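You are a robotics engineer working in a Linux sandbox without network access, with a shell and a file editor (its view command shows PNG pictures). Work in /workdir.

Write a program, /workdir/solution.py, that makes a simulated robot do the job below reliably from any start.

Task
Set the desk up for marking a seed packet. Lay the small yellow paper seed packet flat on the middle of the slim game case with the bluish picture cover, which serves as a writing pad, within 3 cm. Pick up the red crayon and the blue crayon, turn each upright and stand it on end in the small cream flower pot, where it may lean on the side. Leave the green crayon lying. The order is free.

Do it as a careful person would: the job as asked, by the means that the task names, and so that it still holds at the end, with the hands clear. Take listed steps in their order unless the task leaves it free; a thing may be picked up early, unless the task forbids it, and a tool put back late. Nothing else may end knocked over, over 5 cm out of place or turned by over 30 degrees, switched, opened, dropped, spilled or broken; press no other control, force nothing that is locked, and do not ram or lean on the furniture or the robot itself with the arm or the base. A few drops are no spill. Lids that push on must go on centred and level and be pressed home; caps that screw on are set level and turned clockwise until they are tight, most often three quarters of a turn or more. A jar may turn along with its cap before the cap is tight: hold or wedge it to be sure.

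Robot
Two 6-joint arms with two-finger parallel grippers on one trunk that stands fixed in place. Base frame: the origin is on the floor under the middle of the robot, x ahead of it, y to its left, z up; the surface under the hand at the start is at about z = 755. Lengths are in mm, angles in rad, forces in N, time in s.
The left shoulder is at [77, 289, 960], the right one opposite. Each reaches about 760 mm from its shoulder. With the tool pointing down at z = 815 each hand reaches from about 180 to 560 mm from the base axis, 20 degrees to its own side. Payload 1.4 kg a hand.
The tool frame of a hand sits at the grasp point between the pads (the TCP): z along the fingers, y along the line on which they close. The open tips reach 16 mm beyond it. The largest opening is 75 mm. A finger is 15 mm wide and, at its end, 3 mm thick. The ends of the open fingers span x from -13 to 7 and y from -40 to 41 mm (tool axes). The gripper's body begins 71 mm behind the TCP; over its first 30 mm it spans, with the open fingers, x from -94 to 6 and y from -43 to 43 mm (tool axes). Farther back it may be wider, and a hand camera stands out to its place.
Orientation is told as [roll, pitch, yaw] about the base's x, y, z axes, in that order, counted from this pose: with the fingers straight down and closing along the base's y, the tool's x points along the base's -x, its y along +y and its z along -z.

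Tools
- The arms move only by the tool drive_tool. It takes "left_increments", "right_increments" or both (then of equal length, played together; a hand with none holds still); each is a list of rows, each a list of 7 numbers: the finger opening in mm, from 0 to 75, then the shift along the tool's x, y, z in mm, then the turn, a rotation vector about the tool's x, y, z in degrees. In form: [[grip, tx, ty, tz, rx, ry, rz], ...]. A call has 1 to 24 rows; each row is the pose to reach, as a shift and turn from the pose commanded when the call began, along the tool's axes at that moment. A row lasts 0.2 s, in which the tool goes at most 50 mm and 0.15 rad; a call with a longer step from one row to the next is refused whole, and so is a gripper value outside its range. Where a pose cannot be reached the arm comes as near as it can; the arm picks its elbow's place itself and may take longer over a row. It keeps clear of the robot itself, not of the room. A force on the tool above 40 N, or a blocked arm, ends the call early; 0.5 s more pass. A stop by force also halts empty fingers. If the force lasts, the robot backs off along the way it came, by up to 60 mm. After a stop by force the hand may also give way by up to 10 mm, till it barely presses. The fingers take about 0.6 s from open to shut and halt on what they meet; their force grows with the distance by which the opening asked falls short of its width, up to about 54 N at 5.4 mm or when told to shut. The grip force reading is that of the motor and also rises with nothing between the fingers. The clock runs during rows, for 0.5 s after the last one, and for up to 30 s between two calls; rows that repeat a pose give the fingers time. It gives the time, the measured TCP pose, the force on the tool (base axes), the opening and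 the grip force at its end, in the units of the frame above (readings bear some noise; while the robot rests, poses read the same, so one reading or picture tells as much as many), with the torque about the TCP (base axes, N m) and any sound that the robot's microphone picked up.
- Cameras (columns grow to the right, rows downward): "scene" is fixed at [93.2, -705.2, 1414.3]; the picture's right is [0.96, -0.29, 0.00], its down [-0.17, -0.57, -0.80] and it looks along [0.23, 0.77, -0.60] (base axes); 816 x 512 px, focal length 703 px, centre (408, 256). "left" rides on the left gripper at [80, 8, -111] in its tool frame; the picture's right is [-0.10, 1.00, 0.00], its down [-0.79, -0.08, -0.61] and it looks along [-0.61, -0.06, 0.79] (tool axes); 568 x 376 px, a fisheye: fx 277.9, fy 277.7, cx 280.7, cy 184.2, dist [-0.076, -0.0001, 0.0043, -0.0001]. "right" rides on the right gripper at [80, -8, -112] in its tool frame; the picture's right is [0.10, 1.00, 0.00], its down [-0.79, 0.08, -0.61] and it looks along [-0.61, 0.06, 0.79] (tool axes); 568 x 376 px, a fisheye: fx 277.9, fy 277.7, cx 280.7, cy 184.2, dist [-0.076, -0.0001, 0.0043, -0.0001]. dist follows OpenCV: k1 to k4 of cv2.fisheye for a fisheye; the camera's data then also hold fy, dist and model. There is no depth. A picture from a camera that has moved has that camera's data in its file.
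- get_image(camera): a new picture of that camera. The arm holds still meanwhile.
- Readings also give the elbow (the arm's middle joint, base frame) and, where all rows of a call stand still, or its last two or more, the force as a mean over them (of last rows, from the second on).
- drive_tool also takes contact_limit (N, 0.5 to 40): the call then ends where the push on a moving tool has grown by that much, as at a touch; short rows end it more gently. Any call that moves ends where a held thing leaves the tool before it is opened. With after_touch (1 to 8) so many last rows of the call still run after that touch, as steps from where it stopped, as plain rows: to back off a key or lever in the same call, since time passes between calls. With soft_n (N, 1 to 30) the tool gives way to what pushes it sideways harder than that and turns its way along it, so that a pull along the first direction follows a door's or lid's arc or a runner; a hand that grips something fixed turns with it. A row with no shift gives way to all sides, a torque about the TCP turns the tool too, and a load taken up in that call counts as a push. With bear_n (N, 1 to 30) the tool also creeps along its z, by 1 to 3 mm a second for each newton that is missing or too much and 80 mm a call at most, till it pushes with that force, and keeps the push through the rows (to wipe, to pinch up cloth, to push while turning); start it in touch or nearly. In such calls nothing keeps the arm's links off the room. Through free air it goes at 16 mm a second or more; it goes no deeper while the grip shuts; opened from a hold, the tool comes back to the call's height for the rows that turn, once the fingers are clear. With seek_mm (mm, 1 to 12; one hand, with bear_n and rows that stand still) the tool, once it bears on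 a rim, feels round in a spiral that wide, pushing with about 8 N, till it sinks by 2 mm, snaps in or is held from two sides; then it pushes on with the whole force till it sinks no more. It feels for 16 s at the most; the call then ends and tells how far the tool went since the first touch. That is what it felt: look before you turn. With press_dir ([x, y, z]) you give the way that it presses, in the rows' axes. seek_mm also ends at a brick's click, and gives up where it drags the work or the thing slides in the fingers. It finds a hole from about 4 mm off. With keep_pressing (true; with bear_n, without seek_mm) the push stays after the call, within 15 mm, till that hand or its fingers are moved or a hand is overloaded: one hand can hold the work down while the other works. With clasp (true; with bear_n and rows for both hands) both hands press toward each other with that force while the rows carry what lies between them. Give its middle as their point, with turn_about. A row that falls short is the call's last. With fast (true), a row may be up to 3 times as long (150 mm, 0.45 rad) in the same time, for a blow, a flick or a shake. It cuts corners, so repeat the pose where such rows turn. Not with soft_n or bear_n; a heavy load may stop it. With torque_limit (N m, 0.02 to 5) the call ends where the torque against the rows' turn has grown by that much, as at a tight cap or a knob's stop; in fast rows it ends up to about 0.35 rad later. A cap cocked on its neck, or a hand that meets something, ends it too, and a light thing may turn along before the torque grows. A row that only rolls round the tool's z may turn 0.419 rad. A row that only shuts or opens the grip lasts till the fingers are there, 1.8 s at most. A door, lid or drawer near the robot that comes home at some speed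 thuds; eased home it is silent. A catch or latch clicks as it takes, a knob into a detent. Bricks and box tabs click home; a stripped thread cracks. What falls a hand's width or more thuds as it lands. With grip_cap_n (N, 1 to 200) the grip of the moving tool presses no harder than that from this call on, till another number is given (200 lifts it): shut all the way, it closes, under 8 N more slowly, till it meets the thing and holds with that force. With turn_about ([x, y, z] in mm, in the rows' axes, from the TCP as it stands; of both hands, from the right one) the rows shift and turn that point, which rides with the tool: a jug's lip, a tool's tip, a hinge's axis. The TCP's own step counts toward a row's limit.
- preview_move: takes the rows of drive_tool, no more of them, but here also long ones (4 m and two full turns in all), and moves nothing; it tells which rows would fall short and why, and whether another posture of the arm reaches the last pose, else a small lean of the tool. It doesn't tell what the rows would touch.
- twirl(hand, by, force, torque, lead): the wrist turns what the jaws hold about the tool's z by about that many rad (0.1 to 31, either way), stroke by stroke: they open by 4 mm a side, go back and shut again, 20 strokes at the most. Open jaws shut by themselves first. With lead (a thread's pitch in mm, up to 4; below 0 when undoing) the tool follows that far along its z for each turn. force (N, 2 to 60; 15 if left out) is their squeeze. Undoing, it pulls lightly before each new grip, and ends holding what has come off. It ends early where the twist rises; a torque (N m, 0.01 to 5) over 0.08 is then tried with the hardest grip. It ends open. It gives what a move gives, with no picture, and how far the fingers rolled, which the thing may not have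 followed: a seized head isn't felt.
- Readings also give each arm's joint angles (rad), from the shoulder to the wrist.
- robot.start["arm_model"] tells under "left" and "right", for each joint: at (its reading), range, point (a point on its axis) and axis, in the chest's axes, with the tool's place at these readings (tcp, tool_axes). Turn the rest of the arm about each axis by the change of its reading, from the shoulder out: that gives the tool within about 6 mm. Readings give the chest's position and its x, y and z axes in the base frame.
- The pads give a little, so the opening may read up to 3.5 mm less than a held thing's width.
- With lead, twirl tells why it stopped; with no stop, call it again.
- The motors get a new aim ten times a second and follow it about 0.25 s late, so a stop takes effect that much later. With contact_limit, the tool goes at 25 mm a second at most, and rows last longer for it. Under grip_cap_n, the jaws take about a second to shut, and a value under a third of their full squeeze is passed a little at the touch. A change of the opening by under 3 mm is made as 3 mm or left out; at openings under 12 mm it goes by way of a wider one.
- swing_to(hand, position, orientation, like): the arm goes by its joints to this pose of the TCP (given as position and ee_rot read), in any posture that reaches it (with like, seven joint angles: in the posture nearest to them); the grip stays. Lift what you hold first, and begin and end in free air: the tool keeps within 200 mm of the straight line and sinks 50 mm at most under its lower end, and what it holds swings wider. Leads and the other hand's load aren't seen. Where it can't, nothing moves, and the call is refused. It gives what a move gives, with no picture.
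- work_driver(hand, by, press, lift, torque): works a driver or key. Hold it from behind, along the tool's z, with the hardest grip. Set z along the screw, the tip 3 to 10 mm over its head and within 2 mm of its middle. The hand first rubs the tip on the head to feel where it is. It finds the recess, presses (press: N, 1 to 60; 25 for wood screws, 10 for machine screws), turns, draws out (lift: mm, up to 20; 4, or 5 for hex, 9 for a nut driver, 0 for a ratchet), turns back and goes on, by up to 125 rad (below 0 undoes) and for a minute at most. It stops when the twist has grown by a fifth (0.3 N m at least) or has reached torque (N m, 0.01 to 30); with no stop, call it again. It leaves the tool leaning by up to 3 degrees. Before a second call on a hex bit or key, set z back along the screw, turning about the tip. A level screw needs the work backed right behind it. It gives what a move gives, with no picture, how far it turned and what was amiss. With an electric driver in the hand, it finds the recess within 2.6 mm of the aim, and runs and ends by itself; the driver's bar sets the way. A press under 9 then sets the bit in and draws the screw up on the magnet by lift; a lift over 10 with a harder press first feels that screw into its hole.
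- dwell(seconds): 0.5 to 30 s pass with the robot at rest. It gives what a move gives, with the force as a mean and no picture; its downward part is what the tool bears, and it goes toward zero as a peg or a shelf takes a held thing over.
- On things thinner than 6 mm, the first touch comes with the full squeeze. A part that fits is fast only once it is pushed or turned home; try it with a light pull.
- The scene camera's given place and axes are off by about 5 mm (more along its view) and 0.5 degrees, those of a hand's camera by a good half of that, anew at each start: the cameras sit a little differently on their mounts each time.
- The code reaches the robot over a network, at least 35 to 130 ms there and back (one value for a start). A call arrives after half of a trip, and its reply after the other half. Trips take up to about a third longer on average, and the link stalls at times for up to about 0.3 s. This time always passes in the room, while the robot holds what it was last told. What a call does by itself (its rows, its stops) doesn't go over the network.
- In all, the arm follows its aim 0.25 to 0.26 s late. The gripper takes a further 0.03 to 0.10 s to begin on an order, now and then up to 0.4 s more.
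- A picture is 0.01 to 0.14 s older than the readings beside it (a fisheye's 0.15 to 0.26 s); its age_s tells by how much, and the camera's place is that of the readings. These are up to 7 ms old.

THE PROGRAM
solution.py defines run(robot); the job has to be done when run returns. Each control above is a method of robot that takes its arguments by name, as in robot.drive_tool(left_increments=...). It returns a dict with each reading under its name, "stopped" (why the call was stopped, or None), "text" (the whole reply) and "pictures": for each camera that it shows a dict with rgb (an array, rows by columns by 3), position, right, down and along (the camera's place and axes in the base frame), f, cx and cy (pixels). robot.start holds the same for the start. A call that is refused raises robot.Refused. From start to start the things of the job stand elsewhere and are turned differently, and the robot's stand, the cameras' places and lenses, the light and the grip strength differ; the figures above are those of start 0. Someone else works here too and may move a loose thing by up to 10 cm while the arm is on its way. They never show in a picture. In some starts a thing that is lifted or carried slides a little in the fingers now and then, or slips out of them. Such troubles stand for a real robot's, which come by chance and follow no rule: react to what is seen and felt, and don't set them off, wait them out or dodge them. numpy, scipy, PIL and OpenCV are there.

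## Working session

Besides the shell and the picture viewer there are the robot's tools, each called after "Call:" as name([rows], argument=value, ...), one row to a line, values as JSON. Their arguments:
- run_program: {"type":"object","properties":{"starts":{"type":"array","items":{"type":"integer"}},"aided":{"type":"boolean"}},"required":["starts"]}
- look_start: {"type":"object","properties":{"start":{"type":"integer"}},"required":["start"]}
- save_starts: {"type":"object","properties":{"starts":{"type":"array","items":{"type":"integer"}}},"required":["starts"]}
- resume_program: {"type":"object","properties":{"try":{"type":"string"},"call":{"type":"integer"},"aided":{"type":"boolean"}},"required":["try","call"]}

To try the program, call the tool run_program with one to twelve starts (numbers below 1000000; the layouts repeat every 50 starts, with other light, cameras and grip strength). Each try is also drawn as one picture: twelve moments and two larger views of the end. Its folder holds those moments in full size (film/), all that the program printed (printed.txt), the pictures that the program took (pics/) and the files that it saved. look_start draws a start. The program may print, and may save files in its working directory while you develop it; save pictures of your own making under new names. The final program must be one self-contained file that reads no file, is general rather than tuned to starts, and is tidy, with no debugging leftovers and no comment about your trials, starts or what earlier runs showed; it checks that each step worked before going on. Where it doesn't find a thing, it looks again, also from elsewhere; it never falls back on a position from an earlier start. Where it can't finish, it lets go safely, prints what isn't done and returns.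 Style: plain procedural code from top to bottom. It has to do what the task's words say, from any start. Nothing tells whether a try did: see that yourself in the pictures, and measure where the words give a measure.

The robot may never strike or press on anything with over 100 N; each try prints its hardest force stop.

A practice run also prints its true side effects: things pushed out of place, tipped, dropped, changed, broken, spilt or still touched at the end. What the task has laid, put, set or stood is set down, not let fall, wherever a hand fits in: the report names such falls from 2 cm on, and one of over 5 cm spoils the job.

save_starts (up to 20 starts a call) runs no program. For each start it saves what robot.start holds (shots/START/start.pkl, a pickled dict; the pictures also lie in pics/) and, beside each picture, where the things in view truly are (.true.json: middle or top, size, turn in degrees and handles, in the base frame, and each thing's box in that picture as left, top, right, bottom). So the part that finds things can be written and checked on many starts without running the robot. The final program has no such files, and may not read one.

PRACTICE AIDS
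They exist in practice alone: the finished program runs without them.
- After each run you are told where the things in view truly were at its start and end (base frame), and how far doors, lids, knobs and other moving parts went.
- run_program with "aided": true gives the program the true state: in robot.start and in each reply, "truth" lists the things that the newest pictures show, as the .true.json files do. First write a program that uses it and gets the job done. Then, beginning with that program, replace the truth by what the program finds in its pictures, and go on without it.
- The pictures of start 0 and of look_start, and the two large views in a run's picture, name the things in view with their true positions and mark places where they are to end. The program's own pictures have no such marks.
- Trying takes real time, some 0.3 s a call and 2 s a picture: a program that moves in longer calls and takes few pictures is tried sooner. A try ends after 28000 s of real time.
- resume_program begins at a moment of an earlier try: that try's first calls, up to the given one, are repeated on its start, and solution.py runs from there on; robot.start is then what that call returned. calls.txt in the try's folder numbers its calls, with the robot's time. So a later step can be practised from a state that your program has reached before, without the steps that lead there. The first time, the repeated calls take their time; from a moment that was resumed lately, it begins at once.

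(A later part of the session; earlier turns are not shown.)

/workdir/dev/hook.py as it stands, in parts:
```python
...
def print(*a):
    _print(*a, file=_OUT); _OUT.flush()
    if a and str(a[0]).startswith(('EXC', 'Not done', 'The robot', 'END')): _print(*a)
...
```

View /workdir/runs/027_start119/film.png

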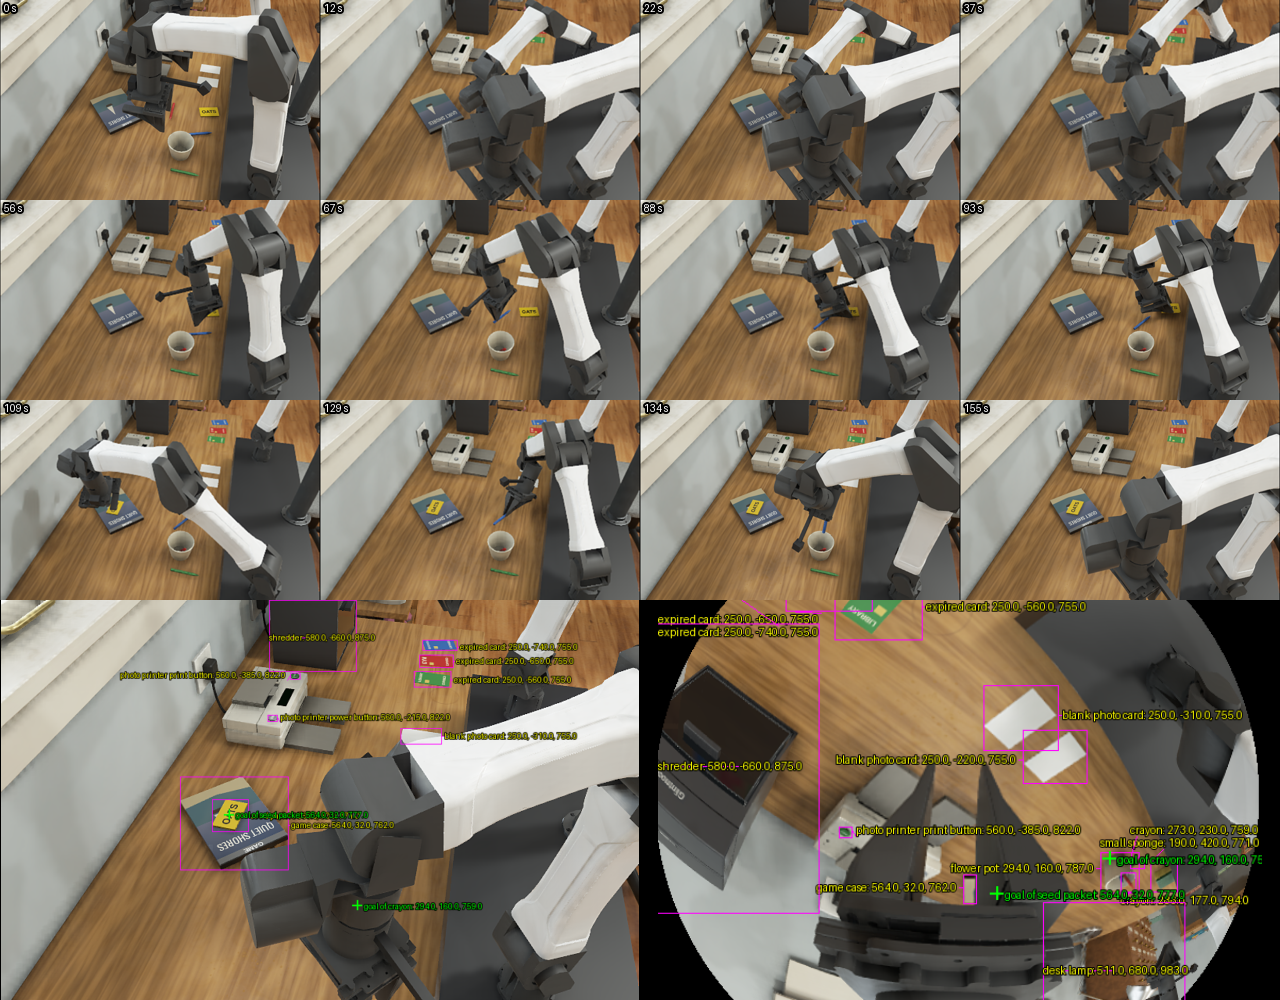

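View /workdir/runs/027_start101/film.png

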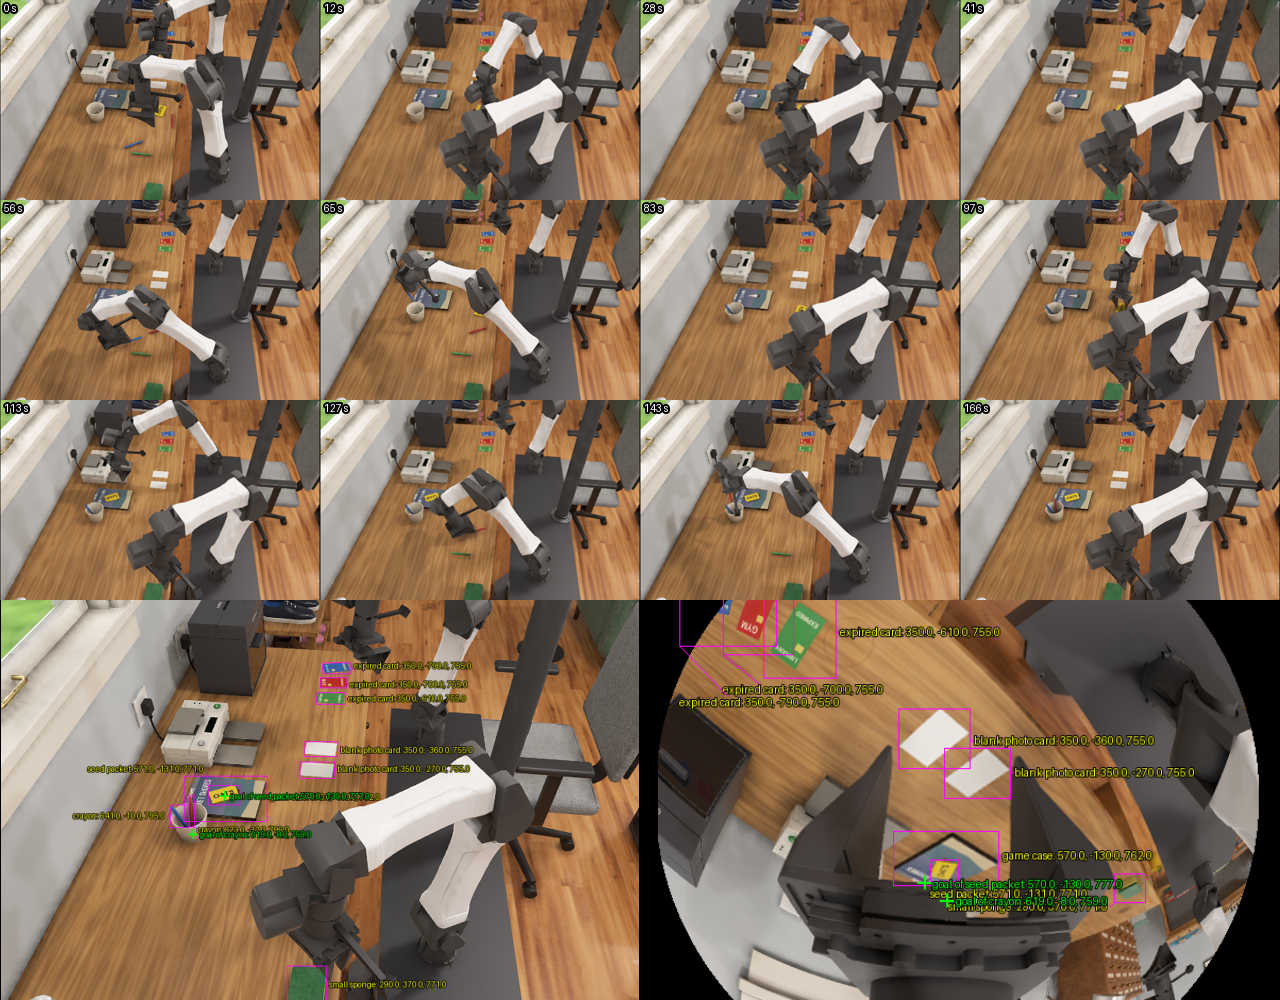

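View /workdir/runs/027_start110/film.png

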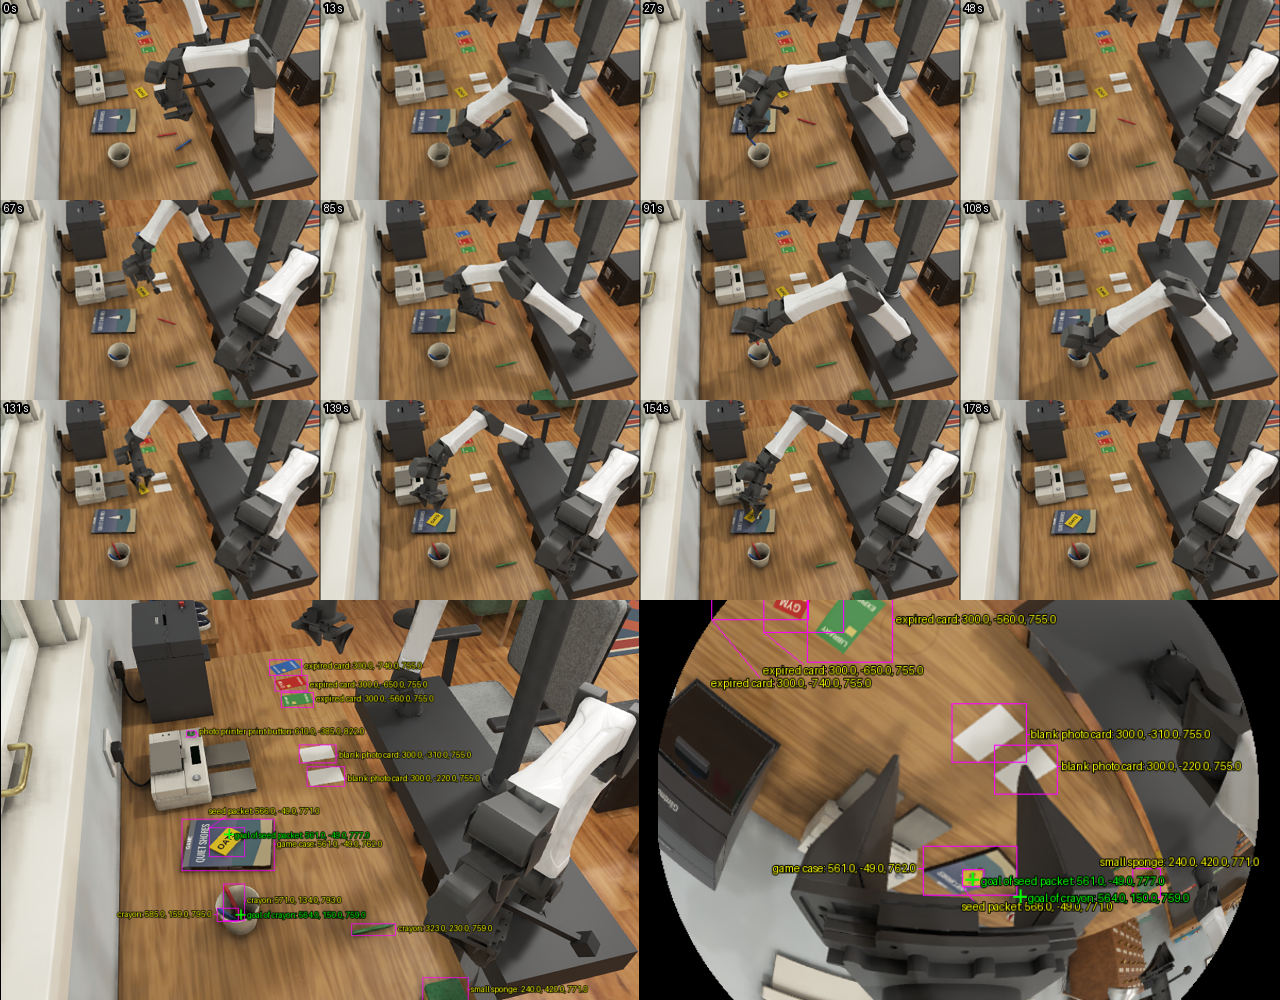

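```bash
cd /workdir/runs; ls 027_start119/pics | grep png | tail -5; ls 027_start110; head -c 1200 027_start110/calls.txt; echo; sed -n '38,56p;84,112p' 027_start110/calls.txt | cut -c1-170; python3 - <<'EOF'
import cv2, glob, numpy as np
f = sorted(glob.glob('/workdir/runs/027_start119/pics/*left.png'))[-2:]
print(f); cv2.imwrite('/tmp/a.png', np.hstack([cv2.imread(k) for k in f]))
EOF
```

```text
113_scene.png
114_left.png
116_left.png
126_left.png
129_left.png
calls.txt
film
film.png
pics
printed.txt
solution.py
1 3.6 s drive_tool
2 5.9 s drive_tool
3 5.9 s get_image
4 10.2 s drive_tool
5 10.3 s get_image
6 12.8 s drive_tool
7 12.8 s get_image
8 13.9 s drive_tool
9 14.0 s get_image
10 15.1 s drive_tool
11 15.9 s drive_tool
12 16.7 s drive_tool
13 18.9 s drive_tool
14 20.7 s drive_tool
15 22.0 s drive_tool
16 22.0 s get_image
17 22.2 s get_image
18 26.8 s drive_tool
19 26.9 s get_image
20 27.2 s get_image
21 28.5 s drive_tool
22 28.6 s get_image
23 29.9 s drive_tool
24 31.1 s drive_tool
25 32.1 s drive_tool
26 34.0 s drive_tool
27 35.2 s drive_tool
28 37.0 s drive_tool
29 38.4 s drive_tool
30 42.4 s drive_tool
31 42.5 s get_image
32 48.4 s drive_tool
33 53.3 s drive_tool
34 53.3 s get_image
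35 54.5 s drive_tool
36 54.6 s get_image
37 55.5 s drive_tool
38 56.3 s drive_tool
39 57.1 s drive_tool
40 59.3 s drive_tool
41 61.7 s drive_tool
42 64.3 s drive_tool
43 65.7 s drive_tool
44 67.0 s drive_tool
45 67.1 s get_image
46 72.4 s drive_tool
47 76.7 s drive_tool
48 76.8 s get_image
49 78.1 s drive_tool
50 78.2 s get_image
51 79.1 s drive_tool
52 79.9 s drive_tool
53 80.7 s drive_tool
54 82.9 s drive_tool
55 84.9 s drive_tool
56 86.0 s drive_tool
57 87.2 s drive_tool
58 87.3 s get_image
59 87.5 s 
38 56.3 s drive_tool
39 57.1 s drive_tool
40 59.3 s drive_tool
41 61.7 s drive_tool
42 64.3 s drive_tool
43 65.7 s drive_tool
44 67.0 s drive_tool
45 67.1 s get_image
46 72.4 s drive_tool
47 76.7 s drive_tool
48 76.8 s get_image
49 78.1 s drive_tool
50 78.2 s get_image
51 79.1 s drive_tool
52 79.9 s drive_tool
53 80.7 s drive_tool
54 82.9 s drive_tool
55 84.9 s drive_tool
56 86.0 s drive_tool
84 122.5 s drive_tool
85 123.3 s drive_tool
86 124.1 s drive_tool
87 126.3 s drive_tool
88 128.7 s drive_tool
89 129.8 s drive_tool
90 131.0 s drive_tool
91 131.1 s get_image
92 131.3 s get_image
93 136.1 s drive_tool
94 137.4 s drive_tool
95 139.0 s drive_tool
96 139.1 s get_image
97 140.9 s drive_tool
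98 140.9 s get_image
99 142.2 s drive_tool
100 142.3 s get_image
101 143.4 s drive_tool
102 144.2 s drive_tool
103 145.0 s drive_tool
104 147.2 s drive_tool
105 149.9 s drive_tool
106 151.1 s drive_tool
107 152.3 s drive_tool
108 152.4 s get_image
109 152.6 s get_image
110 154.2 s drive_tool
111 154.2 s get_image
112 154.5 s get_image
['/workdir/runs/027_start119/pics/126_left.png', '/workdir/runs/027_start119/pics/129_left.png']
```

View /tmp/a.png

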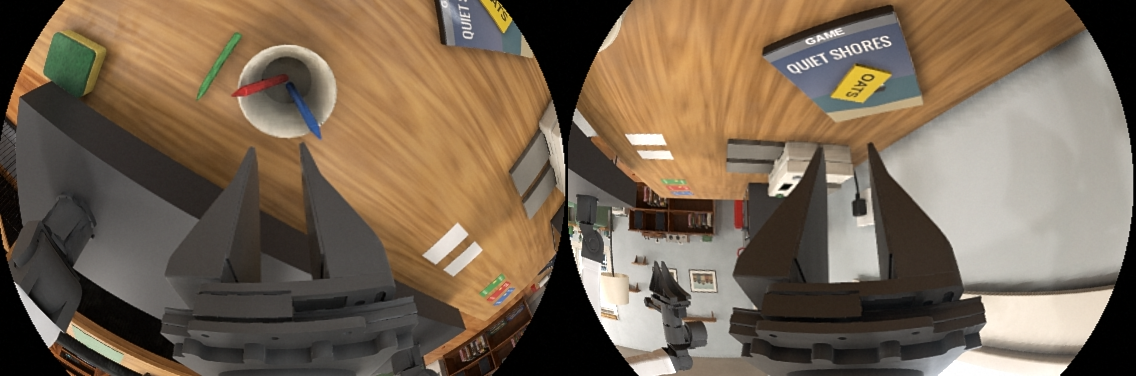

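Call:
run_program(starts=[200,202,203,204,206,207,208,209,211,212,213,215])

```text
start 200: the program ran to its end; ended at 136 s after 90 calls; force stops 0; side effects: none; picture: runs/028_start200/film.png
truly, at the start (base frame, mm): seed packet middle [262.0, -109.0, 757.0], turned 5.0 degrees; game case middle [601.0, -144.0, 762.0], turned 7.0 degrees; crayon middle [377.0, -161.0, 759.0], turned -171.0 degrees; old pot top [378.0, 60.0, 759.0], turned -45.0 degrees; crayon middle [268.0, 101.0, 759.0], turned 65.0 degrees; flower pot middle [378.0, 60.0, 787.0], turned -45.0 degrees; crayon middle [373.0, 180.0, 759.0], turned 180.0 degrees; blank photo card middle [350.0, -270.0, 755.0], turned -90.0 degrees; blank photo card middle [350.0, -360.0, 755.0], turned -90.0 degrees; small sponge middle [290.0, 370.0, 771.0]; photo printer power button middle [660.0, -265.0, 822.0], slid to -0.0 (shut 0.0, open 2.0)
truly, at the end (base frame, mm): seed packet middle [602.0, -151.0, 771.0], turned 136.0 degrees; game case middle [599.0, -151.0, 762.0], turned 7.0 degrees; crayon middle [368.0, 44.0, 794.0], turned -120.0 degrees; old pot top [378.0, 60.0, 759.0], turned -45.0 degrees; crayon middle [398.0, 69.0, 795.0], turned 31.0 degrees; small sponge middle [290.0, 370.0, 771.0]; blank photo card middle [350.0, -360.0, 755.0], turned -90.0 degrees; blank photo card middle [350.0, -270.0, 755.0], turned -90.0 degrees; expired card middle [350.0, -610.0, 755.0], turned -90.0 degrees; crayon middle [373.0, 180.0, 759.0], turned 180.0 degrees; expired card middle [350.0, -700.0, 755.0], turned -82.0 degrees; expired card middle [350.0, -790.0, 755.0], turned -74.0 degrees
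truly, parts that move: photo printer power button slides from 0 (shut) to 2 (open) mm: -0 at the start, -0 to -0 on the way, -0 at the end; photo printer print button slides from 0 (shut) to 2 (open) mm: -0 at the start, -0 to -0 on the way, -0 at the end; printer ribbon lid turns from 0 (shut) to 100 (open) degrees: -0 at the start, -0 to -0 on the way, -0 at the end

start 202: the program ran to its end; ended at 124 s after 87 calls; force stops 0; side effects: none; picture: runs/028_start202/film.png
truly, at the start (base frame, mm): seed packet middle [290.0, -131.0, 757.0], turned -48.0 degrees; game case middle [466.0, -65.0, 762.0], turned 91.0 degrees; crayon middle [203.0, 56.0, 759.0], turned -77.0 degrees; old pot top [536.0, 156.0, 759.0], turned 146.0 degrees; crayon middle [270.0, 49.0, 759.0], turned -42.0 degrees; blank photo card middle [250.0, -220.0, 755.0], turned -90.0 degrees; photo printer power button middle [560.0, -215.0, 822.0], slid to -0.0 (shut 0.0, open 2.0); crayon middle [273.0, 230.0, 759.0], turned 180.0 degrees; blank photo card middle [250.0, -310.0, 755.0], turned -90.0 degrees; photo printer middle [545.0, -300.0, 787.0], turned -90.0 degrees; printer ribbon lid middle [624.0, -300.0, 831.0], turned to -0.0 degrees (shut 0.0, open 100.0); used ribbon cartridge middle [622.0, -300.0, 810.0], turned -90.0 degrees; photo printer print button middle [560.0, -385.0, 822.0], slid to -0.0 (shut 0.0, open 2.0); flower pot middle [536.0, 156.0, 787.0], turned 146.0 degrees; small sponge middle [190.0, 420.0, 771.0]; photo printer plug middle [738.0, -300.0, 865.0], turned -90.0 degrees
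truly, at the end (base frame, mm): seed packet middle [469.0, -65.0, 771.0], turned -45.0 degrees; game case middle [467.0, -64.0, 762.0], turned 91.0 degrees; crayon middle [550.0, 138.0, 795.0], turned -67.0 degrees; old pot top [536.0, 156.0, 759.0], turned 146.0 degrees; crayon middle [550.0, 171.0, 794.0], turned 44.0 degrees; small sponge middle [190.0, 420.0, 771.0]; expired card middle [250.0, -560.0, 755.0], turned -90.0 degrees; blank photo card middle [250.0, -310.0, 755.0], turned -90.0 degrees; crayon middle [273.0, 230.0, 759.0], turned 180.0 degrees; expired card middle [250.0, -650.0, 755.0], turned -82.0 degrees; blank photo card middle [250.0, -220.0, 755.0], turned -90.0 degrees; photo printer print button middle [560.0, -385.0, 822.0], slid to -0.0 (shut 0.0, open 2.0); expired card middle [250.0, -740.0, 755.0], turned -74.0 degrees; shredder middle [580.0, -660.0, 875.0], turned -90.0 degrees; desk lamp middle [511.0, 680.0, 983.0], turned -90.0 degrees; photo printer power button middle [560.0, -215.0, 822.0], slid to -0.0 (shut 0.0, open 2.0)
truly, parts that move: photo printer power button slides from 0 (shut) to 2 (open) mm: -0 at the start, -0 to -0 on the way, -0 at the end; printer ribbon lid turns from 0 (shut) to 100 (open) degrees: -0 at the start, -0 to -0 on the way, -0 at the end; photo printer print button slides from 0 (shut) to 2 (open) mm: -0 at the start, -0 to -0 on the way, -0 at the end; shredder switch slides from 0 (shut) to 14 (open) mm: 0 at the start, 0 to 0 on the way, 0 at the end

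start 203: the program ran to its end; ended at 260 s after 176 calls; force stops 0; side effects: none; picture: runs/028_start203/film.png
truly, at the start (base frame, mm): seed packet middle [277.0, -36.0, 757.0], turned 33.0 degrees; game case middle [709.0, -86.0, 762.0], turned 74.0 degrees; crayon middle [365.0, -123.0, 759.0], turned 144.0 degrees; old pot top [526.0, 34.0, 759.0], turned 13.0 degrees; crayon middle [407.0, 30.0, 759.0], turned 5.0 degrees; blank photo card middle [350.0, -270.0, 755.0], turned -90.0 degrees; crayon middle [373.0, 180.0, 759.0], turned 180.0 degrees; blank photo card middle [350.0, -360.0, 755.0], turned -90.0 degrees; flower pot middle [526.0, 34.0, 787.0], turned 13.0 degrees; small sponge middle [290.0, 370.0, 771.0]; photo printer power button middle [660.0, -265.0, 822.0], slid to -0.0 (shut 0.0, open 2.0); photo printer middle [645.0, -350.0, 787.0], turned -90.0 degrees; photo printer print button middle [660.0, -435.0, 822.0], slid to -0.0 (shut 0.0, open 2.0); printer ribbon lid middle [724.0, -350.0, 831.0], turned to -0.0 degrees (shut 0.0, open 100.0); used ribbon cartridge middle [722.0, -350.0, 810.0], turned -90.0 degrees
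truly, at the end (base frame, mm): seed packet middle [715.0, -83.0, 771.0], turned -150.0 degrees; game case middle [710.0, -85.0, 762.0], turned 74.0 degrees; crayon middle [528.0, 57.0, 795.0], turned 92.0 degrees; old pot top [526.0, 34.0, 759.0], turned 13.0 degrees; crayon middle [549.0, 40.0, 795.0], turned 20.0 degrees; small sponge middle [290.0, 370.0, 771.0]; blank photo card middle [350.0, -360.0, 755.0], turned -90.0 degrees; blank photo card middle [350.0, -270.0, 755.0], turned -90.0 degrees; expired card middle [350.0, -610.0, 755.0], turned -90.0 degrees; crayon middle [373.0, 180.0, 759.0], turned 180.0 degrees; expired card middle [350.0, -700.0, 755.0], turned -82.0 degrees; expired card middle [350.0, -790.0, 755.0], turned -74.0 degrees
truly, parts that move: photo printer power button slides from 0 (shut) to 2 (open) mm: -0 at the start, -0 to -0 on the way, -0 at the end; photo printer print button slides from 0 (shut) to 2 (open) mm: -0 at the start, -0 to -0 on the way, -0 at the end; printer ribbon lid turns from 0 (shut) to 100 (open) degrees: -0 at the start, -0 to -0 on the way, -0 at the end
The seed packet left the fingers.

start 204: the program ran to its end; ended at 136 s after 101 calls; force stops 0; side effects: none; picture: runs/028_start204/film.png
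truly, at the start (base frame, mm): seed packet middle [243.0, -173.0, 757.0], turned -68.0 degrees; game case middle [525.0, -66.0, 762.0], turned 110.0 degrees; crayon middle [251.0, -35.0, 759.0], turned 95.0 degrees; old pot top [513.0, 118.0, 759.0], turned -178.0 degrees; crayon middle [340.0, 11.0, 759.0], turned -90.0 degrees; crayon middle [273.0, 180.0, 759.0], turned 180.0 degrees; flower pot middle [513.0, 118.0, 787.0], turned -178.0 degrees; blank photo card middle [250.0, -270.0, 755.0], turned -90.0 degrees; blank photo card middle [250.0, -360.0, 755.0], turned -90.0 degrees; small sponge middle [190.0, 370.0, 771.0]; photo printer power button middle [560.0, -265.0, 822.0], slid to -0.0 (shut 0.0, open 2.0); photo printer middle [545.0, -350.0, 787.0], turned -90.0 degrees; printer ribbon lid middle [624.0, -350.0, 831.0], turned to -0.0 degrees (shut 0.0, open 100.0); photo printer print button middle [560.0, -435.0, 822.0], slid to -0.0 (shut 0.0, open 2.0); used ribbon cartridge middle [622.0, -350.0, 810.0], turned -90.0 degrees
truly, at the end (base frame, mm): seed packet middle [530.0, -67.0, 771.0], turned 0.0 degrees; game case middle [526.0, -71.0, 762.0], turned 110.0 degrees; crayon middle [531.0, 132.0, 796.0], turned 38.0 degrees; old pot top [513.0, 116.0, 759.0], turned 180.0 degrees; crayon middle [535.0, 113.0, 795.0], turned -9.0 degrees; small sponge middle [190.0, 370.0, 771.0]; blank photo card middle [250.0, -360.0, 755.0], turned -90.0 degrees; expired card middle [250.0, -610.0, 755.0], turned -90.0 degrees; blank photo card middle [250.0, -270.0, 755.0], turned -90.0 degrees; crayon middle [273.0, 180.0, 759.0], turned 180.0 degrees; expired card middle [250.0, -700.0, 755.0], turned -82.0 degrees; photo printer print button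 middle [560.0, -435.0, 822.0], slid to -0.0 (shut 0.0, open 2.0); desk lamp middle [511.0, 630.0, 983.0], turned -90.0 degrees; photo printer power button middle [560.0, -265.0, 822.0], slid to -0.0 (shut 0.0, open 2.0); photo printer middle [545.0, -350.0, 787.0], turned -90.0 degrees; expired card middle [250.0, -790.0, 755.0], turned -74.0 degrees
truly, parts that move: photo printer power button slides from 0 (shut) to 2 (open) mm: -0 at the start, -0 to -0 on the way, -0 at the end; printer ribbon lid turns from 0 (shut) to 100 (open) degrees: -0 at the start, -0 to -0 on the way, -0 at the end; photo printer print button slides from 0 (shut) to 2 (open) mm: -0 at the start, -0 to -0 on the way, -0 at the end; desk lamp switch slides from 0 (shut) to 2 (open) mm: -0 at the start, -0 to -0 on the way, -0 at the end
The blue crayon left the fingers.

start 206: the program ran to its end; ended at 187 s after 129 calls; force stops 0; side effects: none; picture: runs/028_start206/film.png
truly, at the start (base frame, mm): seed packet middle [240.0, -135.0, 757.0], turned -44.0 degrees; game case middle [550.0, 10.0, 762.0], turned -168.0 degrees; crayon middle [324.0, 65.0, 759.0], turned -23.0 degrees; old pot top [380.0, 144.0, 759.0], turned 98.0 degrees; crayon middle [199.0, 84.0, 759.0], turned -128.0 degrees; flower pot middle [380.0, 144.0, 787.0], turned 98.0 degrees; crayon middle [273.0, 230.0, 759.0], turned 180.0 degrees; blank photo card middle [250.0, -220.0, 755.0], turned -90.0 degrees; blank photo card middle [250.0, -310.0, 755.0], turned -90.0 degrees; small sponge middle [190.0, 420.0, 771.0]; photo printer power button middle [560.0, -215.0, 822.0], slid to -0.0 (shut 0.0, open 2.0)
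truly, at the end (base frame, mm): seed packet middle [550.0, 4.0, 771.0], turned 135.0 degrees; game case middle [549.0, 5.0, 762.0], turned -168.0 degrees; crayon middle [405.0, 145.0, 796.0], turned -4.0 degrees; old pot top [380.0, 144.0, 759.0], turned 98.0 degrees; crayon middle [390.0, 162.0, 794.0], turned 60.0 degrees; small sponge middle [190.0, 420.0, 771.0]; blank photo card middle [250.0, -310.0, 755.0], turned -90.0 degrees; expired card middle [250.0, -560.0, 755.0], turned -90.0 degrees; blank photo card middle [250.0, -220.0, 755.0], turned -90.0 degrees; expired card middle [250.0, -650.0, 755.0], turned -82.0 degrees; crayon middle [273.0, 230.0, 759.0], turned 180.0 degrees; expired card middle [250.0, -740.0, 755.0], turned -74.0 degrees; flower pot middle [380.0, 144.0, 787.0], turned 98.0 degrees; shredder middle [580.0, -660.0, 875.0], turned -90.0 degrees; desk lamp middle [511.0, 680.0, 983.0], turned -90.0 degrees; photo printer power button middle [560.0, -215.0, 822.0], slid to -0.0 (shut 0.0, open 2.0)
truly, parts that move: photo printer power button slides from 0 (shut) to 2 (open) mm: -0 at the start, -0 to -0 on the way, -0 at the end; photo printer print button slides from 0 (shut) to 2 (open) mm: -0 at the start, -0 to -0 on the way, -0 at the end; printer ribbon lid turns from 0 (shut) to 100 (open) degrees: -0 at the start, -0 to -0 on the way, -0 at the end

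start 207: the program ran to its end; ended at 157 s after 107 calls; force stops 0; side effects: none; picture: runs/028_start207/film.png
truly, at the start (base frame, mm): seed packet middle [373.0, 95.0, 757.0], turned 102.0 degrees; game case middle [628.0, 48.0, 762.0], turned -178.0 degrees; crayon middle [294.0, 60.0, 759.0], turned 98.0 degrees; old pot top [377.0, 204.0, 759.0], turned -167.0 degrees; crayon middle [225.0, 237.0, 759.0], turned -149.0 degrees; flower pot middle [377.0, 204.0, 787.0], turned -167.0 degrees; crayon middle [322.0, 280.0, 759.0], turned -180.0 degrees; blank photo card middle [300.0, -170.0, 755.0], turned -90.0 degrees; small sponge middle [240.0, 470.0, 771.0]; blank photo card middle [300.0, -260.0, 755.0], turned -90.0 degrees; photo printer power button middle [610.0, -165.0, 822.0], slid to -0.0 (shut 0.0, open 2.0)
truly, at the end (base frame, mm): seed packet middle [638.0, 48.0, 771.0], turned 30.0 degrees; game case middle [628.0, 48.0, 762.0], turned -178.0 degrees; crayon middle [371.0, 218.0, 793.0], turned 109.0 degrees; old pot top [377.0, 204.0, 759.0], turned -167.0 degrees; crayon middle [397.0, 215.0, 795.0], turned 31.0 degrees; small sponge middle [240.0, 470.0, 771.0]; expired card middle [300.0, -510.0, 755.0], turned -90.0 degrees; expired card middle [300.0, -600.0, 755.0], turned -82.0 degrees; crayon middle [322.0, 280.0, 759.0], turned -180.0 degrees; blank photo card middle [300.0, -260.0, 755.0], turned -90.0 degrees; flower pot middle [377.0, 204.0, 787.0], turned -167.0 degrees; expired card middle [300.0, -690.0, 755.0], turned -74.0 degrees; blank photo card middle [300.0, -170.0, 755.0], turned -90.0 degrees; photo printer print button middle [610.0, -335.0, 822.0], slid to -0.0 (shut 0.0,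 open 2.0); photos drawer middle [380.0, -570.0, 613.0], slid to 0.0 (shut 0.0, open 351.0); shredder middle [630.0, -610.0, 875.0], turned -90.0 degrees
truly, parts that move: photo printer power button slides from 0 (shut) to 2 (open) mm: -0 at the start, -0 to -0 on the way, -0 at the end; photo printer print button slides from 0 (shut) to 2 (open) mm: -0 at the start, -0 to -0 on the way, -0 at the end; photos drawer slides from 0 (shut) to 351 (open) mm: 0 at the start, 0 to 0 on the way, 0 at the end; printer ribbon lid turns from 0 (shut) to 100 (open) degrees: -0 at the start, -0 to -0 on the way, -0 at the end

start 208: the program ran to its end; ended at 162 s after 115 calls; force stops 0; side effects: none; picture: runs/028_start208/film.png
truly, at the start (base frame, mm): seed packet middle [231.0, -284.0, 757.0], turned 93.0 degrees; game case middle [404.0, -384.0, 762.0], turned -46.0 degrees; crayon middle [263.0, -11.0, 759.0], turned -123.0 degrees; crayon middle [334.0, 55.0, 759.0], turned -143.0 degrees; photo printer power button middle [279.0, -513.0, 822.0], slid to -0.0 (shut 0.0, open 2.0); crayon middle [391.0, 5.0, 759.0], turned 135.0 degrees; flower pot middle [381.0, -162.0, 787.0], turned 92.0 degrees; printer ribbon lid middle [264.0, -618.0, 831.0], turned to -0.0 degrees (shut 0.0, open 100.0); photo printer middle [209.0, -562.0, 787.0], turned -135.0 degrees; used ribbon cartridge middle [263.0, -617.0, 810.0], turned -135.0 degrees; photo printer print button middle [159.0, -633.0, 822.0], slid to -0.0 (shut 0.0, open 2.0); photo printer plug middle [345.0, -699.0, 865.0], turned -135.0 degrees; photo printer cord middle [326.0, -677.0, 783.0]; small sponge middle [467.0, 198.0, 771.0]
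truly, at the end (base frame, mm): seed packet middle [399.0, -381.0, 771.0], turned 75.0 degrees; game case middle [399.0, -382.0, 762.0], turned -46.0 degrees; crayon middle [402.0, -167.0, 795.0], turned -15.0 degrees; old pot top [381.0, -162.0, 759.0], turned 92.0 degrees; crayon middle [381.0, -185.0, 795.0], turned -94.0 degrees; photo printer power button middle [279.0, -513.0, 822.0], slid to -0.0 (shut 0.0, open 2.0); printer ribbon lid middle [264.0, -618.0, 831.0], turned to -0.0 degrees (shut 0.0, open 100.0); used ribbon cartridge middle [263.0, -617.0, 810.0], turned -135.0 degrees; photo printer middle [209.0, -562.0, 787.0], turned -135.0 degrees; photo printer print button middle [159.0, -633.0, 822.0], slid to -0.0 (shut 0.0, open 2.0); photo printer plug middle [345.0, -699.0, 865.0], turned -135.0 degrees; photo printer cord middle [326.0, -677.0, 783.0]; flower pot middle [381.0, -162.0, 787.0], turned 92.0 degrees; small sponge middle [467.0, 198.0, 771.0]
truly, parts that move: photo printer power button slides from 0 (shut) to 2 (open) mm: -0 at the start, -0 to -0 on the way, -0 at the end; printer ribbon lid turns from 0 (shut) to 100 (open) degrees: -0 at the start, -0 to -0 on the way, -0 at the end; photo printer print button slides from 0 (shut) to 2 (open) mm: -0 at the start, -0 to -0 on the way, -0 at the end

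start 209: the program ran to its end; ended at 184 s after 127 calls; force stops 0; side effects: none; picture: runs/028_start209/film.png
truly, at the start (base frame, mm): seed packet middle [233.0, 31.0, 757.0], turned -23.0 degrees; game case middle [523.0, 5.0, 762.0], turned 176.0 degrees; crayon middle [372.0, 95.0, 759.0], turned 106.0 degrees; old pot top [504.0, 254.0, 759.0], turned 95.0 degrees; crayon middle [376.0, 210.0, 759.0], turned -169.0 degrees; crayon middle [322.0, 280.0, 759.0], turned -180.0 degrees; flower pot middle [504.0, 254.0, 787.0], turned 95.0 degrees; small sponge middle [240.0, 470.0, 771.0]; blank photo card middle [300.0, -170.0, 755.0], turned -90.0 degrees; blank photo card middle [300.0, -260.0, 755.0], turned -90.0 degrees; photo printer power button middle [610.0, -165.0, 822.0], slid to -0.0 (shut 0.0, open 2.0)
truly, at the end (base frame, mm): seed packet middle [525.0, 11.0, 771.0], turned -150.0 degrees; game case middle [523.0, 12.0, 762.0], turned 176.0 degrees; crayon middle [514.0, 273.0, 795.0], turned 60.0 degrees; old pot top [504.0, 254.0, 759.0], turned 95.0 degrees; crayon middle [516.0, 236.0, 795.0], turned -61.0 degrees; small sponge middle [240.0, 470.0, 771.0]; expired card middle [300.0, -510.0, 755.0], turned -90.0 degrees; crayon middle [322.0, 280.0, 759.0], turned -180.0 degrees; expired card middle [300.0, -600.0, 755.0], turned -82.0 degrees; blank photo card middle [300.0, -260.0, 755.0], turned -90.0 degrees; expired card middle [300.0, -690.0, 755.0], turned -74.0 degrees; blank photo card middle [300.0, -170.0, 755.0], turned -90.0 degrees; flower pot middle [504.0, 254.0, 787.0], turned 95.0 degrees; shredder switch middle [580.0, -678.0, 1002.0], slid to 0.0 (shut 0.0, open 14.0); photos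 drawer middle [380.0, -570.0, 613.0], slid to 0.0 (shut 0.0, open 351.0)
truly, parts that move: photo printer power button slides from 0 (shut) to 2 (open) mm: -0 at the start, -0 to -0 on the way, -0 at the end; photos drawer slides from 0 (shut) to 351 (open) mm: 0 at the start, 0 to 0 on the way, 0 at the end; photo printer print button slides from 0 (shut) to 2 (open) mm: -0 at the start, -0 to -0 on the way, -0 at the end; printer ribbon lid turns from 0 (shut) to 100 (open) degrees: -0 at the start, -0 to -0 on the way, -0 at the end; desk lamp switch slides from 0 (shut) to 2 (open) mm: -0 at the start, -0 to -0 on the way, -0 at the end; shredder switch slides from 0 (shut) to 14 (open) mm: 0 at the start, 0 to 0 on the way, 0 at the end

start 211: the program ran to its end; ended at 159 s after 112 calls; force stops 0; side effects: none; picture: runs/028_start211/film.png
truly, at the start (base frame, mm): seed packet middle [412.0, -85.0, 757.0], turned 166.0 degrees; game case middle [586.0, -122.0, 762.0], turned -3.0 degrees; crayon middle [340.0, 15.0, 759.0], turned -121.0 degrees; old pot top [498.0, 138.0, 759.0], turned 133.0 degrees; crayon middle [342.0, 107.0, 759.0], turned 10.0 degrees; crayon middle [372.0, 180.0, 759.0], turned -180.0 degrees; flower pot middle [498.0, 138.0, 787.0], turned 133.0 degrees; blank photo card middle [350.0, -270.0, 755.0], turned -90.0 degrees; small sponge middle [290.0, 370.0, 771.0]; blank photo card middle [350.0, -360.0, 755.0], turned -90.0 degrees; photo printer power button middle [660.0, -265.0, 822.0], slid to -0.0 (shut 0.0, open 2.0)
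truly, at the end (base frame, mm): seed packet middle [589.0, -121.0, 771.0], turned -180.0 degrees; game case middle [589.0, -124.0, 762.0], turned -4.0 degrees; crayon middle [500.0, 113.0, 796.0], turned -89.0 degrees; old pot top [498.0, 138.0, 759.0], turned 133.0 degrees; crayon middle [519.0, 134.0, 795.0], turned -15.0 degrees; small sponge middle [290.0, 370.0, 771.0]; blank photo card middle [350.0, -360.0, 755.0], turned -90.0 degrees; blank photo card middle [350.0, -270.0, 755.0], turned -90.0 degrees; expired card middle [350.0, -610.0, 755.0], turned -90.0 degrees; expired card middle [350.0, -700.0, 755.0], turned -82.0 degrees; crayon middle [372.0, 180.0, 759.0], turned -180.0 degrees; expired card middle [350.0, -790.0, 755.0], turned -74.0 degrees
truly, parts that move: photo printer power button slides from 0 (shut) to 2 (open) mm: -0 at the start, -0 to -0 on the way, -0 at the end; printer ribbon lid turns from 0 (shut) to 100 (open) degrees: -0 at the start, -0 to -0 on the way, -0 at the end; photo printer print button slides from 0 (shut) to 2 (open) mm: -0 at the start, -0 to -0 on the way, -0 at the end

start 212: the program ran to its end; ended at 168 s after 114 calls; force stops 0; side effects: none; picture: runs/028_start212/film.png
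truly, at the start (base frame, mm): seed packet middle [314.0, -150.0, 757.0], turned 138.0 degrees; game case middle [725.0, -176.0, 762.0], turned -94.0 degrees; crayon middle [408.0, -211.0, 759.0], turned -101.0 degrees; old pot top [442.0, -71.0, 759.0], turned 10.0 degrees; crayon middle [311.0, 131.0, 759.0], turned -3.0 degrees; blank photo card middle [400.0, -320.0, 755.0], turned -90.0 degrees; flower pot middle [442.0, -71.0, 787.0], turned 10.0 degrees; blank photo card middle [400.0, -410.0, 755.0], turned -90.0 degrees; crayon middle [423.0, 130.0, 759.0], turned 180.0 degrees; small sponge middle [340.0, 320.0, 771.0]; photo printer power button middle [710.0, -315.0, 822.0], slid to -0.0 (shut 0.0, open 2.0)
truly, at the end (base frame, mm): seed packet middle [733.0, -176.0, 771.0], turned -165.0 degrees; game case middle [728.0, -175.0, 762.0], turned -94.0 degrees; crayon middle [456.0, -83.0, 794.0], turned -45.0 degrees; old pot top [442.0, -71.0, 759.0], turned 10.0 degrees; crayon middle [465.0, -65.0, 795.0], turned 14.0 degrees; small sponge middle [340.0, 320.0, 771.0]; blank photo card middle [400.0, -410.0, 755.0], turned -90.0 degrees; blank photo card middle [400.0, -320.0, 755.0], turned -90.0 degrees; expired card middle [400.0, -660.0, 755.0], turned -90.0 degrees; expired card middle [400.0, -750.0, 755.0], turned -82.0 degrees; crayon middle [423.0, 130.0, 759.0], turned 180.0 degrees
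truly, parts that move: photo printer power button slides from 0 (shut) to 2 (open) mm: -0 at the start, -0 to -0 on the way, -0 at the end; photo printer print button slides from 0 (shut) to 2 (open) mm: -0 at the start, -0 to -0 on the way, -0 at the end; printer ribbon lid turns from 0 (shut) to 100 (open) degrees: -0 at the start, -0 to -0 on the way, -0 at the end

start 213: the program ran to its end; ended at 163 s after 110 calls; force stops 0; side effects: none; picture: runs/028_start213/film.png
truly, at the start (base frame, mm): seed packet middle [365.0, 0.0, 757.0], turned 26.0 degrees; game case middle [537.0, -10.0, 762.0], turned -7.0 degrees; crayon middle [310.0, 113.0, 759.0], turned -60.0 degrees; old pot top [570.0, 212.0, 759.0], turned -27.0 degrees; crayon middle [355.0, 225.0, 759.0], turned 147.0 degrees; crayon middle [323.0, 280.0, 759.0], turned 180.0 degrees; blank photo card middle [300.0, -170.0, 755.0], turned -90.0 degrees; blank photo card middle [300.0, -260.0, 755.0], turned -90.0 degrees; small sponge middle [240.0, 470.0, 771.0]; flower pot middle [570.0, 212.0, 787.0], turned -27.0 degrees; photo printer power button middle [610.0, -165.0, 822.0], slid to -0.0 (shut 0.0, open 2.0)
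truly, at the end (base frame, mm): seed packet middle [540.0, -12.0, 771.0], turned 30.0 degrees; game case middle [542.0, -12.0, 762.0], turned -7.0 degrees; crayon middle [581.0, 192.0, 795.0], turned -58.0 degrees; old pot top [570.0, 212.0, 759.0], turned -27.0 degrees; crayon middle [590.0, 217.0, 794.0], turned 16.0 degrees; small sponge middle [240.0, 470.0, 771.0]; expired card middle [300.0, -510.0, 755.0], turned -90.0 degrees; expired card middle [300.0, -600.0, 755.0], turned -82.0 degrees; crayon middle [323.0, 280.0, 759.0], turned 180.0 degrees; blank photo card middle [300.0, -260.0, 755.0], turned -90.0 degrees; expired card middle [300.0, -690.0, 755.0], turned -74.0 degrees; blank photo card middle [300.0, -170.0, 755.0], turned -90.0 degrees; photo printer print button middle [610.0, -335.0, 822.0], slid to -0.0 (shut 0.0, open 2.0); photos drawer middle [380.0, -570.0, 613.0], slid to 0.0 (shut 0.0, open 351.0); shredder middle [630.0, -610.0, 875.0], turned -90.0 degrees
truly, parts that move: photo printer power button slides from 0 (shut) to 2 (open) mm: -0 at the start, -0 to -0 on the way, -0 at the end; photo printer print button slides from 0 (shut) to 2 (open) mm: -0 at the start, -0 to -0 on the way, -0 at the end; printer ribbon lid turns from 0 (shut) to 100 (open) degrees: -0 at the start, -0 to -0 on the way, -0 at the end; photos drawer slides from 0 (shut) to 351 (open) mm: 0 at the start, 0 to 0 on the way, 0 at the end

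start 215: the program ran to its end; ended at 182 s after 132 calls; force stops 0; side effects: none; picture: runs/028_start215/film.png
truly, at the start (base frame, mm): seed packet middle [469.0, -159.0, 757.0], turned -159.0 degrees; game case middle [596.0, -66.0, 762.0], turned 91.0 degrees; crayon middle [368.0, -35.0, 759.0], turned 176.0 degrees; old pot top [529.0, 91.0, 759.0], turned 177.0 degrees; crayon middle [223.0, 20.0, 759.0], turned -62.0 degrees; crayon middle [322.0, 180.0, 759.0], turned -180.0 degrees; blank photo card middle [300.0, -360.0, 755.0], turned -90.0 degrees; expired card middle [300.0, -610.0, 755.0], turned -90.0 degrees; flower pot middle [529.0, 91.0, 787.0], turned 177.0 degrees; blank photo card middle [300.0, -270.0, 755.0], turned -90.0 degrees; expired card middle [300.0, -700.0, 755.0], turned -82.0 degrees; small sponge middle [240.0, 370.0, 771.0]; expired card middle [300.0, -790.0, 755.0], turned -74.0 degrees; photo printer print button middle [610.0, -435.0, 822.0], slid to -0.0 (shut 0.0, open 2.0); photos drawer middle [380.0, -670.0, 613.0], slid to 0.0 (shut 0.0, open 351.0); photo printer power button middle [610.0, -265.0, 822.0], slid to -0.0 (shut 0.0, open 2.0)
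truly, at the end (base frame, mm): seed packet middle [606.0, -66.0, 771.0], turned -150.0 degrees; game case middle [602.0, -71.0, 762.0], turned 91.0 degrees; crayon middle [543.0, 77.0, 794.0], turned -46.0 degrees; old pot top [529.0, 91.0, 759.0], turned 177.0 degrees; crayon middle [549.0, 103.0, 796.0], turned 32.0 degrees; small sponge middle [240.0, 370.0, 771.0]; blank photo card middle [300.0, -360.0, 755.0], turned -90.0 degrees; blank photo card middle [300.0, -270.0, 755.0], turned -90.0 degrees; expired card middle [300.0, -610.0, 755.0], turned -90.0 degrees; expired card middle [300.0, -700.0, 755.0], turned -82.0 degrees; crayon middle [322.0, 180.0, 759.0], turned -180.0 degrees; photo printer print button middle [610.0, -435.0, 822.0], slid to -0.0 (shut 0.0, open 2.0); expired card middle [300.0, -790.0, 755.0], turned -74.0 degrees; desk lamp middle [560.0, 630.0, 983.0], turned -90.0 degrees; photo printer power button middle [610.0, -265.0, 822.0], slid to -0.0 (shut 0.0, open 2.0)
truly, parts that move: photo printer print button slides from 0 (shut) to 2 (open) mm: -0 at the start, -0 to -0 on the way, -0 at the end; photos drawer slides from 0 (shut) to 351 (open) mm: 0 at the start, 0 to 0 on the way, 0 at the end; photo printer power button slides from 0 (shut) to 2 (open) mm: -0 at the start, -0 to -0 on the way, -0 at the end; printer ribbon lid turns from 0 (shut) to 100 (open) degrees: -0 at the start, -0 to -0 on the way, -0 at the end
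The red crayon left the fingers.
```

```bash
cd /workdir; md5sum solution.py final_b.py runs/028_start215/solution.py runs/027_start101/solution.py; grep -H . runs/027_*/printed.txt runs/028_*/printed.txt; python3 - <<'EOF'
import cv2, numpy as np
for a, b, out in ((203, 204, '/tmp/a.png'), (215, 208, '/tmp/b.png')):
    cv2.imwrite(out, np.vstack([cv2.imread(f'/workdir/runs/028_start{n}/film.png')[:600] for n in (a, b)]))
EOF
```

```text
6b3f73b951187f80074e20eebaf2d7fd  solution.py
6b3f73b951187f80074e20eebaf2d7fd  final_b.py
6b3f73b951187f80074e20eebaf2d7fd  runs/028_start215/solution.py
6b3f73b951187f80074e20eebaf2d7fd  runs/027_start101/solution.py
runs/027_start110/printed.txt:The grasp on the seed packet didn't hold.
runs/027_start110/printed.txt:The seed packet left the fingers.
runs/028_start203/printed.txt:The seed packet left the fingers.
runs/028_start204/printed.txt:The blue crayon left the fingers.
runs/028_start215/printed.txt:The red crayon left the fingers.
```

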